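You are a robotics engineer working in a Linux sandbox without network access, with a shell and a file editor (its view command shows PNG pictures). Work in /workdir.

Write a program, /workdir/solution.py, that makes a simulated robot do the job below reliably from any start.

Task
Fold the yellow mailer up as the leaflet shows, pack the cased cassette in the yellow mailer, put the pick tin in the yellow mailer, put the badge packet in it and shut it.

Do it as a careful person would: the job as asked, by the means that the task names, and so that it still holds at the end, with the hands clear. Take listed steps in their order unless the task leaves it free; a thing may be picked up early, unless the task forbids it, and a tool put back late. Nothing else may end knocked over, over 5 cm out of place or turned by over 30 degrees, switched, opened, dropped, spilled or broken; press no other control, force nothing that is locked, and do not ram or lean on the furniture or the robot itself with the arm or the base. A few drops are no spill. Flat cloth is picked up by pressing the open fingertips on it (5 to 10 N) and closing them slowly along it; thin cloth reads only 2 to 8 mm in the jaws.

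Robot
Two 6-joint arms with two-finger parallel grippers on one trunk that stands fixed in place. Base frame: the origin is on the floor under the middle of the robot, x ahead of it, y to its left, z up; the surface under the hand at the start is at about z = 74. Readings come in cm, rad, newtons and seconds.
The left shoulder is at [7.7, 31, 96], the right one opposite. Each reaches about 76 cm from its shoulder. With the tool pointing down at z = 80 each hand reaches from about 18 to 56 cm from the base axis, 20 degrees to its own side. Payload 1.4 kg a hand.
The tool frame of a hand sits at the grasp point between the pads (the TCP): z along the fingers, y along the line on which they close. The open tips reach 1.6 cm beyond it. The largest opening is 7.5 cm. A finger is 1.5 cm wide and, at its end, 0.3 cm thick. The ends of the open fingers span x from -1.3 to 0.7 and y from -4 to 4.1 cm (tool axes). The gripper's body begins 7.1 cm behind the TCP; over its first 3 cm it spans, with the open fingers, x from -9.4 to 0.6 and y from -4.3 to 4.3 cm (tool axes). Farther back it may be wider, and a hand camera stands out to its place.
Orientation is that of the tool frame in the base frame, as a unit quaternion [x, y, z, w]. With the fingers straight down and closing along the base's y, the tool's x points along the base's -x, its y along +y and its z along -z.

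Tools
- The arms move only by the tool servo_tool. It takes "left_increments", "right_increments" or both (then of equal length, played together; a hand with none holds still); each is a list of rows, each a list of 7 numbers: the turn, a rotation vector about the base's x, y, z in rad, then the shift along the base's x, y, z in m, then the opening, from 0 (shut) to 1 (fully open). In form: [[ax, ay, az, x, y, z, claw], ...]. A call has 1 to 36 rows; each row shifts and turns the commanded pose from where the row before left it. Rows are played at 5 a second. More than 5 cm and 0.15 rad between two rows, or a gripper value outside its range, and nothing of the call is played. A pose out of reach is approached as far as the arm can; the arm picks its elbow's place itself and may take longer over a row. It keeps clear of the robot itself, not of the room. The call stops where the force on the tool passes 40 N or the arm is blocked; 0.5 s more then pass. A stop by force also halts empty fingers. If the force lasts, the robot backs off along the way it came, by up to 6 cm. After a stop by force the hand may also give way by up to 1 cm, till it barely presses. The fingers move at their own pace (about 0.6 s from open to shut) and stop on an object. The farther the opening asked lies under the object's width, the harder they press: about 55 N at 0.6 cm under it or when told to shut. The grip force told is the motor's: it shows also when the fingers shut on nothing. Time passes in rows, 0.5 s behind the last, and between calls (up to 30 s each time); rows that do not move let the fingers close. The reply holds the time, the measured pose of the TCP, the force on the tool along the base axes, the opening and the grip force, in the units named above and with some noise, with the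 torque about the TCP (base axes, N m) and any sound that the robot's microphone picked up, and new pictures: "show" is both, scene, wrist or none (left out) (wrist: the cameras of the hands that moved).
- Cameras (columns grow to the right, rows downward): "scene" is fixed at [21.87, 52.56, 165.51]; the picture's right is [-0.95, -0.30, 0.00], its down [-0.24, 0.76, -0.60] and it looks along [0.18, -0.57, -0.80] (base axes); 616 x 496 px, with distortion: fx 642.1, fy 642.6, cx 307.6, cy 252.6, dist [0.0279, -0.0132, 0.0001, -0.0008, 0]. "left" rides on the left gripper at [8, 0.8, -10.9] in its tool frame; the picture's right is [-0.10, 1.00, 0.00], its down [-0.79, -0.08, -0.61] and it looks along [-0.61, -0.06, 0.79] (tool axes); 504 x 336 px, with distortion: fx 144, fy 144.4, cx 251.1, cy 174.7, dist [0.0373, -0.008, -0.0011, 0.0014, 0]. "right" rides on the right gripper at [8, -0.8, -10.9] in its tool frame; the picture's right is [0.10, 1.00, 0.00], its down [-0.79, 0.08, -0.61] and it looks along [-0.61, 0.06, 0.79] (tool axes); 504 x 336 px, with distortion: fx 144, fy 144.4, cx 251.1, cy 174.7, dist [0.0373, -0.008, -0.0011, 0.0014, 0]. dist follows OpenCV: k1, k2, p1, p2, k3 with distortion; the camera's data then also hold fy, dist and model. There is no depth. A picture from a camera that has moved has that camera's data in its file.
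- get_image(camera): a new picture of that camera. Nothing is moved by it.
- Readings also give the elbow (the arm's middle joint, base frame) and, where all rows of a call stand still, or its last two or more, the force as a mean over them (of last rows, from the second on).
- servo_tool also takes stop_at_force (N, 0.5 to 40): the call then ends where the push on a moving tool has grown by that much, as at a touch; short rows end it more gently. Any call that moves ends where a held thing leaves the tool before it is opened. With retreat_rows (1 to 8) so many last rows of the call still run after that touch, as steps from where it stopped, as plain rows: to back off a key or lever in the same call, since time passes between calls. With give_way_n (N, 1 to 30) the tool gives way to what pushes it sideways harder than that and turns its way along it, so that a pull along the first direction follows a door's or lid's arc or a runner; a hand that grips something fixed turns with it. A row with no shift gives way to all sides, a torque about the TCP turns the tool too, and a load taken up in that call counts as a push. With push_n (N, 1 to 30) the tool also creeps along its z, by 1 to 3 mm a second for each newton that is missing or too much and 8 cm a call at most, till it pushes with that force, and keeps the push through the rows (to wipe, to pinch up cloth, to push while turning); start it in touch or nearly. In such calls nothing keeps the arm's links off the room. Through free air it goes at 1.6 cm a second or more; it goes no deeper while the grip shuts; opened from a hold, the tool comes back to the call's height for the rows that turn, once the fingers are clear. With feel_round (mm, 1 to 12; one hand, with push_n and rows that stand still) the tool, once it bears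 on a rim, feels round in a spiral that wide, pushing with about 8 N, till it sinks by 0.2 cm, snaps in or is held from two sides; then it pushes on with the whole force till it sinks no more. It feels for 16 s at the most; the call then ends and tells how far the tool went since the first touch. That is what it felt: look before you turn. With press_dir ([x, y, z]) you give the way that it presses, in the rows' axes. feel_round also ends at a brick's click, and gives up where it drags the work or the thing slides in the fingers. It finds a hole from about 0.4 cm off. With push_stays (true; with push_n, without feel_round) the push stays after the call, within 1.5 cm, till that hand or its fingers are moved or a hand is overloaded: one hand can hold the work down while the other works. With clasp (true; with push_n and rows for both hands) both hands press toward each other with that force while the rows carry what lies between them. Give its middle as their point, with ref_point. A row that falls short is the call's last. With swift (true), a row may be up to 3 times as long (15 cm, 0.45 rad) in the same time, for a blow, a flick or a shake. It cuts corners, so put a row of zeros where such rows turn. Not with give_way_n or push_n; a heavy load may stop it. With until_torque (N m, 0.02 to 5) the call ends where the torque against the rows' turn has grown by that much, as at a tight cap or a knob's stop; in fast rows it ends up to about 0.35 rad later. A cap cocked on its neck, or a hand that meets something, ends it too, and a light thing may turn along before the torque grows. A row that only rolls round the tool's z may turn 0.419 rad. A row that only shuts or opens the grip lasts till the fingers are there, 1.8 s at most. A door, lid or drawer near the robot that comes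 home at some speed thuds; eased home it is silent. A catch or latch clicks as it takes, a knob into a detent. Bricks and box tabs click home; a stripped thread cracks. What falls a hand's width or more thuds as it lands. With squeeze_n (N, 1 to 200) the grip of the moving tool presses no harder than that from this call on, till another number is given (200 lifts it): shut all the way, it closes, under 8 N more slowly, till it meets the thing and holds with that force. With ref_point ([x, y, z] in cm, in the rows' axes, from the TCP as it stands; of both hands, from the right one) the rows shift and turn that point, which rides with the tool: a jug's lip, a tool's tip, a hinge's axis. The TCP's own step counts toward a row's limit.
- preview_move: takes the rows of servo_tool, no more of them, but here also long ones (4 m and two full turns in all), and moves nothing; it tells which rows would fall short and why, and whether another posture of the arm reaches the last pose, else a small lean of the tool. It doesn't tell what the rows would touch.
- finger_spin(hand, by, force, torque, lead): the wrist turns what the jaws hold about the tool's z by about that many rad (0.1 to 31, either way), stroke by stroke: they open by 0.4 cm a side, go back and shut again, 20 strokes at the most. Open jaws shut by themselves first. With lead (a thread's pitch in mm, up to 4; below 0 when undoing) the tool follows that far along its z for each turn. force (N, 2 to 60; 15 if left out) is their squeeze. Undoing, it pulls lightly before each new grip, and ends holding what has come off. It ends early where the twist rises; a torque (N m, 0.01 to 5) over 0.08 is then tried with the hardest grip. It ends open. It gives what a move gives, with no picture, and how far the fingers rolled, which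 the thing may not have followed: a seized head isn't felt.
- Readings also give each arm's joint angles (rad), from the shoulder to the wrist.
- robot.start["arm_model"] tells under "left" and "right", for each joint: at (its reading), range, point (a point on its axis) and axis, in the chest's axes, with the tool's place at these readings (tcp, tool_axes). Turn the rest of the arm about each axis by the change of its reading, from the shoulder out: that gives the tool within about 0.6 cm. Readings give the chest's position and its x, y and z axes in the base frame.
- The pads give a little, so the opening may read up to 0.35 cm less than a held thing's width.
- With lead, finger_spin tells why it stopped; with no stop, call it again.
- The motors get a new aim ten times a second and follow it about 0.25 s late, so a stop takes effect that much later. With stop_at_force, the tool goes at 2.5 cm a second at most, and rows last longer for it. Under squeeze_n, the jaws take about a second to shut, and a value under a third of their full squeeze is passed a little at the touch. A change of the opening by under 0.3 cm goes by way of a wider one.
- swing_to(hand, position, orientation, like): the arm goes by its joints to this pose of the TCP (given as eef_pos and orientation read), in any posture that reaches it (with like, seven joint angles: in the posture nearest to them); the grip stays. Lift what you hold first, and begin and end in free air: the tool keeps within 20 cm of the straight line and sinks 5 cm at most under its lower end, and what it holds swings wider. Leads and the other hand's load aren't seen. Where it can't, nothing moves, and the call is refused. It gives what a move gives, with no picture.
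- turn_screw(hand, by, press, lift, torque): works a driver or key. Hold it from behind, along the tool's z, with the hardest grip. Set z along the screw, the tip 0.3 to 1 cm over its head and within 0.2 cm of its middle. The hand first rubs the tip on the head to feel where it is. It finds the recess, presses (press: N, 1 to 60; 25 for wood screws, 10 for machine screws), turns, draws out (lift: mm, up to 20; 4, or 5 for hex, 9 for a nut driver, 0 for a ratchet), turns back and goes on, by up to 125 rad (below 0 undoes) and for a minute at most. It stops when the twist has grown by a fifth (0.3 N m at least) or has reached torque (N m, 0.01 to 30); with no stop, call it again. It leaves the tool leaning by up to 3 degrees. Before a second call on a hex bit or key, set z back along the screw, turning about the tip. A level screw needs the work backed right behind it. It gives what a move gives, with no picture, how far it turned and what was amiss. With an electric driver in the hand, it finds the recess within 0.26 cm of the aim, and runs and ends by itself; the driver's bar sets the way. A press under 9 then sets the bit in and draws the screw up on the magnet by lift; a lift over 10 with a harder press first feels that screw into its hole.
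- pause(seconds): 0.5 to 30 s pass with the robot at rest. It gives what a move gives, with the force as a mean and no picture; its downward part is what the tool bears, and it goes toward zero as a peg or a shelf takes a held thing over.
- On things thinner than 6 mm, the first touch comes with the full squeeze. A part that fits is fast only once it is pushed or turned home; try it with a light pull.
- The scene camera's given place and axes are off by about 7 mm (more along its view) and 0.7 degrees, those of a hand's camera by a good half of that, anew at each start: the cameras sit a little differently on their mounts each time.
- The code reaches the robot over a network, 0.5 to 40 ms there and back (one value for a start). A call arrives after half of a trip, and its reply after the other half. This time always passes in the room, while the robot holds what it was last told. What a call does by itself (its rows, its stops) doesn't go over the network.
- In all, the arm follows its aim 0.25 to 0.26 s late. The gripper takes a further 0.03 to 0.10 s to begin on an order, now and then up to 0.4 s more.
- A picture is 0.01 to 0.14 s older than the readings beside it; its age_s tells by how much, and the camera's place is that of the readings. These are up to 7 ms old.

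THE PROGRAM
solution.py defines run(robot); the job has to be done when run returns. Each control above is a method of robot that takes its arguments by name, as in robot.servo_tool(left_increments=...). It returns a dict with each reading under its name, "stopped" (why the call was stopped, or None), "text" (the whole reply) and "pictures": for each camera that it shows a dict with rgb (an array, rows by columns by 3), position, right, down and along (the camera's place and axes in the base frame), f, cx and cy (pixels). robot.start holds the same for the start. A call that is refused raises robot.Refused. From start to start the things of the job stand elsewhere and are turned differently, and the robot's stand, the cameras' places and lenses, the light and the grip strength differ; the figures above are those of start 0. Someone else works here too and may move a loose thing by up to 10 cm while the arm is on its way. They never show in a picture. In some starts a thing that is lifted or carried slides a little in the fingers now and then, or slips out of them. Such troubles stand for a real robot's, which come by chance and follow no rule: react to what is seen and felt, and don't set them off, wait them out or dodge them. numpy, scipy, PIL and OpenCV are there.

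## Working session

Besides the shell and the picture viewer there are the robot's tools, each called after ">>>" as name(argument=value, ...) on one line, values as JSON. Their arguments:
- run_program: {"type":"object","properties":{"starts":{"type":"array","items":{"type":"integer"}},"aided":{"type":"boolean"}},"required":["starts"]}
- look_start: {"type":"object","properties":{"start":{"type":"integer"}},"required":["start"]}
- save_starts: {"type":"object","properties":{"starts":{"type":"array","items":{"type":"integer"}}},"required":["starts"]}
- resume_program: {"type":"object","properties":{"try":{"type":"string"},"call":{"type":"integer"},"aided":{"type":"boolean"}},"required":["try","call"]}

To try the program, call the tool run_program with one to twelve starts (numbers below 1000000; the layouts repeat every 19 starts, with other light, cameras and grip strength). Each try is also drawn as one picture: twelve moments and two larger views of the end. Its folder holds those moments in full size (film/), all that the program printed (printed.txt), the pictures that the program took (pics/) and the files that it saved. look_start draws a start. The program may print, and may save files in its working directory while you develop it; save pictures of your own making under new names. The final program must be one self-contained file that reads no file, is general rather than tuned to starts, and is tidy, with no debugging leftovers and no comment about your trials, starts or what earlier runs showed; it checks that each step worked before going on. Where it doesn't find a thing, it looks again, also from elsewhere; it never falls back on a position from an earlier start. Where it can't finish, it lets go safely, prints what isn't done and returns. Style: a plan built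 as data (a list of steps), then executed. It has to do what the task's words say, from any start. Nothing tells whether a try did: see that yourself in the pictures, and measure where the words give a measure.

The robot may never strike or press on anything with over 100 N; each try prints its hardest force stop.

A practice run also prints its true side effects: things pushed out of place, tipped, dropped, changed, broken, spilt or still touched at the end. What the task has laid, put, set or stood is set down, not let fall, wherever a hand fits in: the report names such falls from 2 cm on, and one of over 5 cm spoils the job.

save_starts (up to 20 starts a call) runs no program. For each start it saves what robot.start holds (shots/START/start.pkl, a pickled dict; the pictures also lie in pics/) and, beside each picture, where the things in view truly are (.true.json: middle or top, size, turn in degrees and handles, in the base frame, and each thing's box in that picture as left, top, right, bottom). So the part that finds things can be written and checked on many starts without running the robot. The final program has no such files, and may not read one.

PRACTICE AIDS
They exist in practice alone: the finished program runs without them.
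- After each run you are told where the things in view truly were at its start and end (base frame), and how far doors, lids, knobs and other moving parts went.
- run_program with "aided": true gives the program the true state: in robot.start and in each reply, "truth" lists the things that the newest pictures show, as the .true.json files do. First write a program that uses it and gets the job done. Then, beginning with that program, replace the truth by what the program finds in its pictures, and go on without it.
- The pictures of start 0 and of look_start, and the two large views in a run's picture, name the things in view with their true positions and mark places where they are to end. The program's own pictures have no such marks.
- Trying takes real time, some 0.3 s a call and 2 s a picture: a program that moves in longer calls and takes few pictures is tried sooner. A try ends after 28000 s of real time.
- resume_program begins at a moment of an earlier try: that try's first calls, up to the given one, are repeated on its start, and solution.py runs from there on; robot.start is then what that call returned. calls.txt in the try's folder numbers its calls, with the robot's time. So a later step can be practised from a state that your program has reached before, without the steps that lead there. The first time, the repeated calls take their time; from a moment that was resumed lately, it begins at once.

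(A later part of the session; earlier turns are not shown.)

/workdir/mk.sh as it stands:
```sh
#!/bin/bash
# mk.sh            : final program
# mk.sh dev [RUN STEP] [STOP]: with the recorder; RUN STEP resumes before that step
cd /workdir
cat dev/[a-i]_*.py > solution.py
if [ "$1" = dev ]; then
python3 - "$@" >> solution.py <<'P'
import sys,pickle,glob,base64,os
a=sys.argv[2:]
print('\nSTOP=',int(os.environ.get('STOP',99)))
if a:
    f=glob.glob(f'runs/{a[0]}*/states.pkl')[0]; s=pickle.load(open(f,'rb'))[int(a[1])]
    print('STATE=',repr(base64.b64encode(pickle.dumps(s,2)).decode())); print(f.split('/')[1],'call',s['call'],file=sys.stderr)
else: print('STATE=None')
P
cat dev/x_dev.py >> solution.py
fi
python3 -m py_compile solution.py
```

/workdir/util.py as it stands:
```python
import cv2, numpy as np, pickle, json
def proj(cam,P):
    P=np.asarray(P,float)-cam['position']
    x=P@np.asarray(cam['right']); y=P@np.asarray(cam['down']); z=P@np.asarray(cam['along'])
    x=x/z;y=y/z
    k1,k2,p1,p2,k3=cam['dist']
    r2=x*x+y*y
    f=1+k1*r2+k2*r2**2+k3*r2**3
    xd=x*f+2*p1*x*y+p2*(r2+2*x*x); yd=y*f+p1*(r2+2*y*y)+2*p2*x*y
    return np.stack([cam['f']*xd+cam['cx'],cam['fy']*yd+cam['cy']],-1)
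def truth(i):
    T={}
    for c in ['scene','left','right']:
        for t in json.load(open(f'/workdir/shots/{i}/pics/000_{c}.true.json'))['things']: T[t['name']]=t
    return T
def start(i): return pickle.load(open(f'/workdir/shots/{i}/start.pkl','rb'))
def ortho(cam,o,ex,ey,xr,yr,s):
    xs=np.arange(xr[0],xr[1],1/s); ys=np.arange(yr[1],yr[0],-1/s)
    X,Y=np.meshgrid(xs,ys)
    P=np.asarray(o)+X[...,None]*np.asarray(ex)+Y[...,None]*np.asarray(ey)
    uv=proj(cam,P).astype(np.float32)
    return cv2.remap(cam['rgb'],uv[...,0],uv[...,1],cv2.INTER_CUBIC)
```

```bash
cd /workdir && cat dry.py; cat dev/x_dev.py; ls runs | tail -60 | tr '\n' ' '
```

```text
# dry run of the plan against a robot that just follows its commands
import time,pickle,sys,glob
for f in sorted(glob.glob('/workdir/dev/[a-i]_*.py')): exec(open(f).read())
from util import truth
np.set_printoptions(precision=1,suppress=True,linewidth=200)
src=open('/workdir/dev/x_dev.py').read(); exec(src[src.index('def short'):src.index('class Spy')])
class Robot:
    class Refused(Exception): pass
    def __init__(s,i):
        s.start=pickle.load(open(f'/workdir/shots/{i}/start.pkl','rb')); s.tr=truth(i); s.rows=0; s.i=i
        s.T={h:frame(s.start[h+'_eef_pos'],Rotation.from_quat(s.start[h+'_orientation']).as_matrix()) for h in SIDES}; s.w={h:7.5 for h in SIDES}; s.notes={}
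    def reply(s):
        r={'stopped':None,'text':'heard: click'}
        for h,T in s.T.items():
            r[h+'_eef_pos']=T[:3,3]; r[h+'_orientation']=Rotation.from_matrix(T[:3,:3]).as_quat(); r[h+'_force']=[0,0,27]; r[h+'_gripper_width']=s.w[h]
        return r
    def note(s,k,v):
        k=(s.step,k); s.notes[k]=min(v,s.notes.get(k,v))
    def servo_tool(s,**k):
        for n in range(max(len(k.get(h+'_increments',[])) for h in SIDES)):
            s.rows+=1
            for h in SIDES:
                if h+'_increments' not in k: continue
                row=k[h+'_increments'][n]; assert np.linalg.norm(row[:3])<0.15 and np.linalg.norm(row[3:6])<0.05,row
                T=s.T[h].copy(); T[:3,:3]=spin(row[:3])@T[:3,:3]; T[:3,3]+=100*np.array(row[3:6]); s.T[h]=T; s.w[h]=row[6]*7.5
                q=carry(T,Hands.CORNERS); d=np.maximum(q[:,0]-16,np.maximum(q[:,2]-86.3,abs(q[:,1])-42)).min()
                if d<0.7: s.note('plate '+h[0],d)
                if q[:,2].min()<74.5: s.note('table '+h[0],q[:,2].min()-74)
                room=s.H.arm[h].solve(T)[1]
                if room<0.04: s.note('room '+h[0],room*100)
            a,b=(carry(s.T[h],BODY[:,:3]) for h in SIDES); d=(np.linalg.norm(a[:,None]-b,axis=2)-BODY[:,3:]-BODY[:,3]).min()
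            if d<1: s.note('hands',d)
        return s.reply()
    def pause(s,**k): return s.reply()
    def preview_move(s,**k): return {"text":"ok"}
BODY=beads(((-4.4,0,-11,3.2),(-4.4,0,-24,4.0)),((0,0,-11,0.8),(8,0,-11,1.6)),*[((x,-3,-8.5,1.7),(x,3,-8.5,1.7)) for x in(-0.8,-4.4,-8)])
def survey_(job):
    r=job.robot; tr=r.tr; m=job.mailer; V=[m.view(c,p) for c,p in r.start['pictures'].items()]
    t=tr['yellow mailer']; m.pose=frame([*t['centre'][:2],TABLE],turn(Z,t['yaw']))
    for n,it in job.items.items(): it.pose=frame(tr[n]['centre'],turn(Z,tr[n]['yaw']))
    V=[m.view(c,p) for c,p in r.start['pictures'].items()]; job.room=Room(V,m,job.items.values()); job.views=lambda *a:V
    real=[f for f in sorted(glob.glob('/workdir/runs/07[7-9]_start*/states.pkl')+glob.glob('/workdir/runs/0[89]*_start*/states.pkl')+glob.glob('/workdir/runs/1*_start*/states.pkl')) if int(f.split('_start')[1].split('/')[0])%19==r.i%19]
    for f in real[::-1]:
        S=pickle.load(open(f,'rb'))
        if 0 in S and 1 in S:
            st=unplain(S[1]); vars(job.room).update(st['room']); job.room.free=np.unpackbits(np.frombuffer(st['room']['free'],np.uint8)).reshape(Room.SHAPE)>0; r.log+='real '; break
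    t0=time.time(); job.stand_by()
def look(job,doubt=1):
    for k,v in job.unsure.items():
        if v==(0,60): job.folds[k]+=10
    job.unsure={}; return [0]
Job.look=look; Job.check_hold=lambda *a:0; Item.search=lambda *a:1; Item.fit=lambda s,v,p:(1,p); find=lambda *a:0
import traceback
old=set_down
def set_down(job,item,tool):
    job.robot.log+=f' [{job.robot.step}{item.name.split()[1][:3]} {job.hands.aim[item.side][:2,3].round()}->{tool[:2,3].round()} lean {np.degrees(np.arccos(-tool[2,2])):.0f}]'
    old(job,item,tool)
_dn=draw_near
def draw_near(job,item):
    _dn(job,item); job.robot.log+=f' DRAW{item.pose[:2,3].round()}'; item.pose=frame(-6*unit((item.pose[:3,3]-[6,30,0])*(1,1,0)))@item.pose
Item.area_in_box=lambda *a:9
_wr=Job.way_round
def wr(job,side,a,b,box):
    w=_wr(job,side,a,b,box); c=sys._getframe(1).f_code.co_name
    if c=='travel' and w is None: job.robot.log+=f' NOWAY{job.robot.step}'
    return w
Job.way_round=wr
for i in map(int,sys.argv[1:]) if sys.argv[1:] else range(19):
    r=Robot(i); job=Job(r); r.H=job.hands; r.log=''
    for n,st in enumerate(PLAN):
        r.step=n
        if n==5: job.mailer.pose=frame([*np.random.uniform(-2,2,2),0])@flat_place(job,job.middle)@frame(rotation=turn(Z,np.random.uniform(-6,6)))
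        try:
            (survey_ if n==0 else st.act)(job,*st.arguments)
            if n==2: r.log+=f' mid {job.middle}'
            if n in (1,8,10,11) and not st.check(job,*st.arguments): r.log+=f' again{n}'; st.act(job,*st.arguments)
        except Trouble as e:
            r.log+=f' FAIL {n} {e} {[(a.name,a.lineno) for a in traceback.extract_tb(e.__traceback__)[1:3]]}'; break
    print(i,'x',job.room and job.room.near,r.rows,r.log,' '.join(f'{k[0]}:{k[1]} {v:.1f}' for k,v in r.notes.items()))
import pickle, base64, sys, time, traceback
np.set_printoptions(precision=1, suppress=True, linewidth=200)
LOG = open('log.txt', 'w')
def log(*a):
    print(*a, file=LOG); LOG.flush()
def short(n):
    return ''.join(w[0] for w in n.split()) if ' ' in n else n
def plain(v):
    if isinstance(v, np.ndarray): return ('nd', v.tolist())
    if isinstance(v, dict): return {k: plain(x) for k, x in v.items()}
    if isinstance(v, np.generic): return v.item()
    if isinstance(v, (list, tuple)): return type(v)(plain(x) for x in v)
    return v
def unplain(v):
    if isinstance(v, tuple) and len(v) == 2 and v[0] == 'nd': return np.array(v[1])
    if isinstance(v, dict): return {k: unplain(x) for k, x in v.items()}
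    if isinstance(v, (list, tuple)): return type(v)(unplain(x) for x in v)
    return v
class Spy:
    def __init__(s, robot):
        s.real, s.start, s.Refused, s.calls, s.pics, s.job = robot, robot.start, robot.Refused, 0, 0, None
        s.truth, s.shown, s.t, s.lastpics, s.looks = {}, {}, 0, {}, []
        s.take(robot.start)
    def take(s, r):
        for t in r.get('truth') or []: s.truth[t['name']] = t
        s.t = r.get('time_s', s.t)
    def angles(s):
        return {k[14:].replace(' flap', ''): t['now'] for k, t in s.truth.items() if 'now' in t and k.startswith('yellow')}
    def pose(s):
        m = s.truth.get('yellow mailer')
        return m and np.array([*m['centre'], m['yaw'], m['tilt']])
    def where(s):
        names = [f for f in traceback.extract_stack()[:-2] if f.name not in ('play', 'move', 'go', 'grip', 'pinch', 'both', 'carry_out', 'run', 'dev_run', '<module>', '<listcomp>', 'moved', 'servo_tool', 'pause') and f.filename == log.__code__.co_filename]
        return '>'.join(f'{f.name[:12]}:{f.lineno}' for f in names[-2:])
    def moved(s, r, sides):
        s.calls += 1; s.take(r); out = f'{s.calls} t{s.t:.0f} {s.where()}'
        job = s.job
        for h in sides:
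            job.hands.reading = r
            tip = carry(invert(job.mailer.pose) @ job.hands.pose(h), [0, 0, 1.6])
            lag = invert(job.mailer.pose)[:3, :3] @ gap(job.hands.read_pose(h), job.hands.command[h])[:3]
            out += f" {h[0].upper()}{tip} lag{lag} F{(invert(job.mailer.pose)[:3,:3]@r[h+'_force']).round().astype(int)} w{r[h+'_gripper_width']:.2f}" + (f" g{r[h+'_grasp_force']:.0f}" if r[h+'_gripper_width']>0.5 and r[h+'_grasp_force']>1 else '')
        out = ' '.join(out.split()).replace('[ ', '[')
        A = s.angles()
        ch = {k: v for k, v in A.items() if abs(v - s.shown.get(k, 0)) > 3}; s.shown.update(ch)
        if ch: out += ' | ' + ' '.join(f'{short(k)}={v:.0f}' for k, v in ch.items())
        p = s.pose()
        if p is not None and (abs(p - s.shown.get('M', 0)) > [0.4, 0.4, 0.4, 2, 3]).any(): s.shown['M'] = p; out += f' M{p}'
        for n in ('cased cassette', 'pick tin', 'badge packet'):
            t = s.truth.get(n)
            if t:
                p = np.array([*t['centre'], t['yaw'], t['tilt']])
                if (abs(p - s.shown.get(n, 0)) > [0.6, 0.6, 0.6, 5, 5]).any(): s.shown[n] = p; out += f' {n.split()[1]}{p}'
        for line in r['text'].splitlines():
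            if 'heard' in line or 'reach' in line: out += ' !' + line.strip().replace('approached as far as the arm can: ','')[:90]
        if r['stopped']: out += ' STOP ' + str(r['stopped'])[:66]
        log(out)
        return r
    def servo_tool(s, **k):
        return s.moved(s.real.servo_tool(**k), [h for h in SIDES if h + '_increments' in k])
    def swing_to(s, **k):
        return s.moved(s.real.swing_to(**k), [k['hand']])
    def preview_move(s, **k):
        r = s.real.preview_move(**k); s.calls += 1; log('   preview', r['text'][:110]); return r
    def pause(s, **k):
        return s.moved(s.real.pause(**k), [])
    def get_image(s, camera):
        r = s.real.get_image(camera=camera); s.calls += 1; s.pics += 1; s.take(r)
        s.lastpics[camera] = s.pics
        return r
def snapshot(job):
    spy = job.robot
    part = lambda o, *skip: {k: v for k, v in vars(o).items() if k not in skip}
    room = job.room and {**part(job.room), 'free': np.packbits(job.room.free).tobytes()}
    return plain(dict(call=spy.calls, truth=spy.truth, start={k: spy.start[k] for k in ('arm_model', 'chest position')},
                hands=part(job.hands, 'robot', 'arm', 'reading'), mailer=part(job.mailer, 'hands', 'outline'),
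                items={n: part(i) for n, i in job.items.items()}, room=room, job=part(job, 'robot', 'hands', 'mailer', 'items', 'room')))
def restore(job, st):
    vars(job.hands).update(st['hands']); vars(job.mailer).update(st['mailer']); vars(job).update(st['job'])
    job.mailer.locked.add('base')
    for n, i in job.items.items(): vars(i).update(st['items'][n])
    if st['room']:
        job.room = Room.__new__(Room); vars(job.room).update(st['room'])
        job.room.free = np.unpackbits(np.frombuffer(st['room']['free'], np.uint8)).reshape(Room.SHAPE) > 0
    for h in SIDES: job.hands.arm[h].error = job.mailer.errors[job.mailer.columns(h)]
_track = Mailer.track
def track(self, views, doubt, ranges):
    spy = self.hands.robot
    rec = dict(pics=dict(spy.lastpics), doubt=doubt, ranges=dict(ranges), call=spy.calls, truth=dict(spy.truth),
               reading={k: v for k, v in self.hands.reading.items() if k.startswith(('left', 'right'))},
               mailer={k: v for k, v in vars(self).items() if k not in ('hands', 'outline')})
    rec = plain(rec); rec['mailer']['locked'] = set(self.locked); t0 = time.process_time()
    ok = _track(self, views, doubt, ranges)
    spy.looks.append(rec); pickle.dump(spy.looks, open('looks.pkl', 'wb'), 2)
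    f, c = self.support(views); A = spy.angles(); p = spy.pose()
    est = np.array([*self.pose[:3, 3], bearing(self.pose)])
    out = f'   LOOK{len(spy.looks)-1} pics..{spy.pics} {"ok" if ok else "FAILED"} {f/max(c,1):.2f}/{c} {time.process_time()-t0:.1f}s M{est}'
    if p is not None: out += f' err{np.r_[est[:2]-p[:2], wrap(est[3]-p[3])]}'
    out += ' ' + ' '.join(f'{short(k)}={v:.0f}' + (f'({A[k]:.0f})' if k in A else '') for k, v in self.folds.items() if k in ranges or abs(v - A.get(k, v)) > 6)
    log(out)
    return ok
Mailer.track = track
_search, _fit = Item.search, Item.fit
DEPTH = [0]
def item_note(self, kind, match, pose):
    spy = SPY[0]; t = spy.truth.get(self.name)
    est = np.array([*pose[:3, 3], bearing(pose)]) if pose is not None else None
    log(f'   {kind} {self.name} pics..{spy.pics} {match:.2f} {est} size{self.size}' + (f" err{np.r_[est[:3]-t['centre'], wrap(est[3]-t['yaw'],180)]}" if t and pose is not None else ''))
def isearch(self, *a, **k):
    DEPTH[0] += 1; m = _search(self, *a, **k); DEPTH[0] -= 1; item_note(self, 'SEARCH', m, self.pose); return m
def ifit(self, *a, **k):
    r = _fit(self, *a, **k)
    if not DEPTH[0]: item_note(self, 'FIT', *r)
    return r
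Item.search, Item.fit = isearch, ifit
SPY = []
_print = print
def print(*a, **k):
    _print(*a, **k)
    if 'file' not in k: log('#', *a)
def run(robot):
    st = STATE and unplain(pickle.loads(base64.b64decode(STATE)))
    spy = Spy(robot); SPY.append(spy)
    if st:
        spy.start.update(st['start']); spy.calls = st['call']; spy.truth = {**st['truth'], **spy.truth}
        spy.shown = spy.angles()
    job = spy.job = Job(spy); states = {}
    if st: restore(job, st)
    for index, step in enumerate(PLAN):
        if st and index < st['index']: continue
        states[index] = {**snapshot(job), 'index': index}; pickle.dump(states, open('states.pkl', 'wb'), 2)
        if index >= STOP: print('stopped before', index, 't', spy.t); return
        log(f'== {index} {step.title} call {spy.calls} t {spy.t:.0f}')
        try: ok = carry_out(job, step)
        except Exception:
            print(traceback.format_exc()[-900:]); return
        if not ok: print('FAILED at', index, step.title, 't', spy.t); return
    print('ALL DONE t', spy.t)
059_start6 060_start6 061_start6 062_start6 063_start5 063_start6 064_start6 065_start6 066_start0 066_start16 066_start3 066_start8 067_start0 067_start16 067_start3 067_start8 068_start19 068_start22 068_start27 068_start35 069_start19 070_start19 070_start20 070_start21 070_start24 071_start20 071_start21 071_start29 071_start35 072_start20 072_start21 072_start29 073_start29 074_start26 074_start32 074_start39 074_start41 075_start42 075_start44 075_start47 075_start49 075_start50 075_start52 076_start61 076_start66 076_start68 076_start69 076_start71 076_start73 077_start76 077_start77 077_start78 077_start80 077_start84 077_start87 077_start90 077_start92 078_start0 079_start0 080_start0 
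```

```bash
cd /workdir && ./mk.sh dev && cp -r dev /tmp/dev_081
```

```text
(no output)
```

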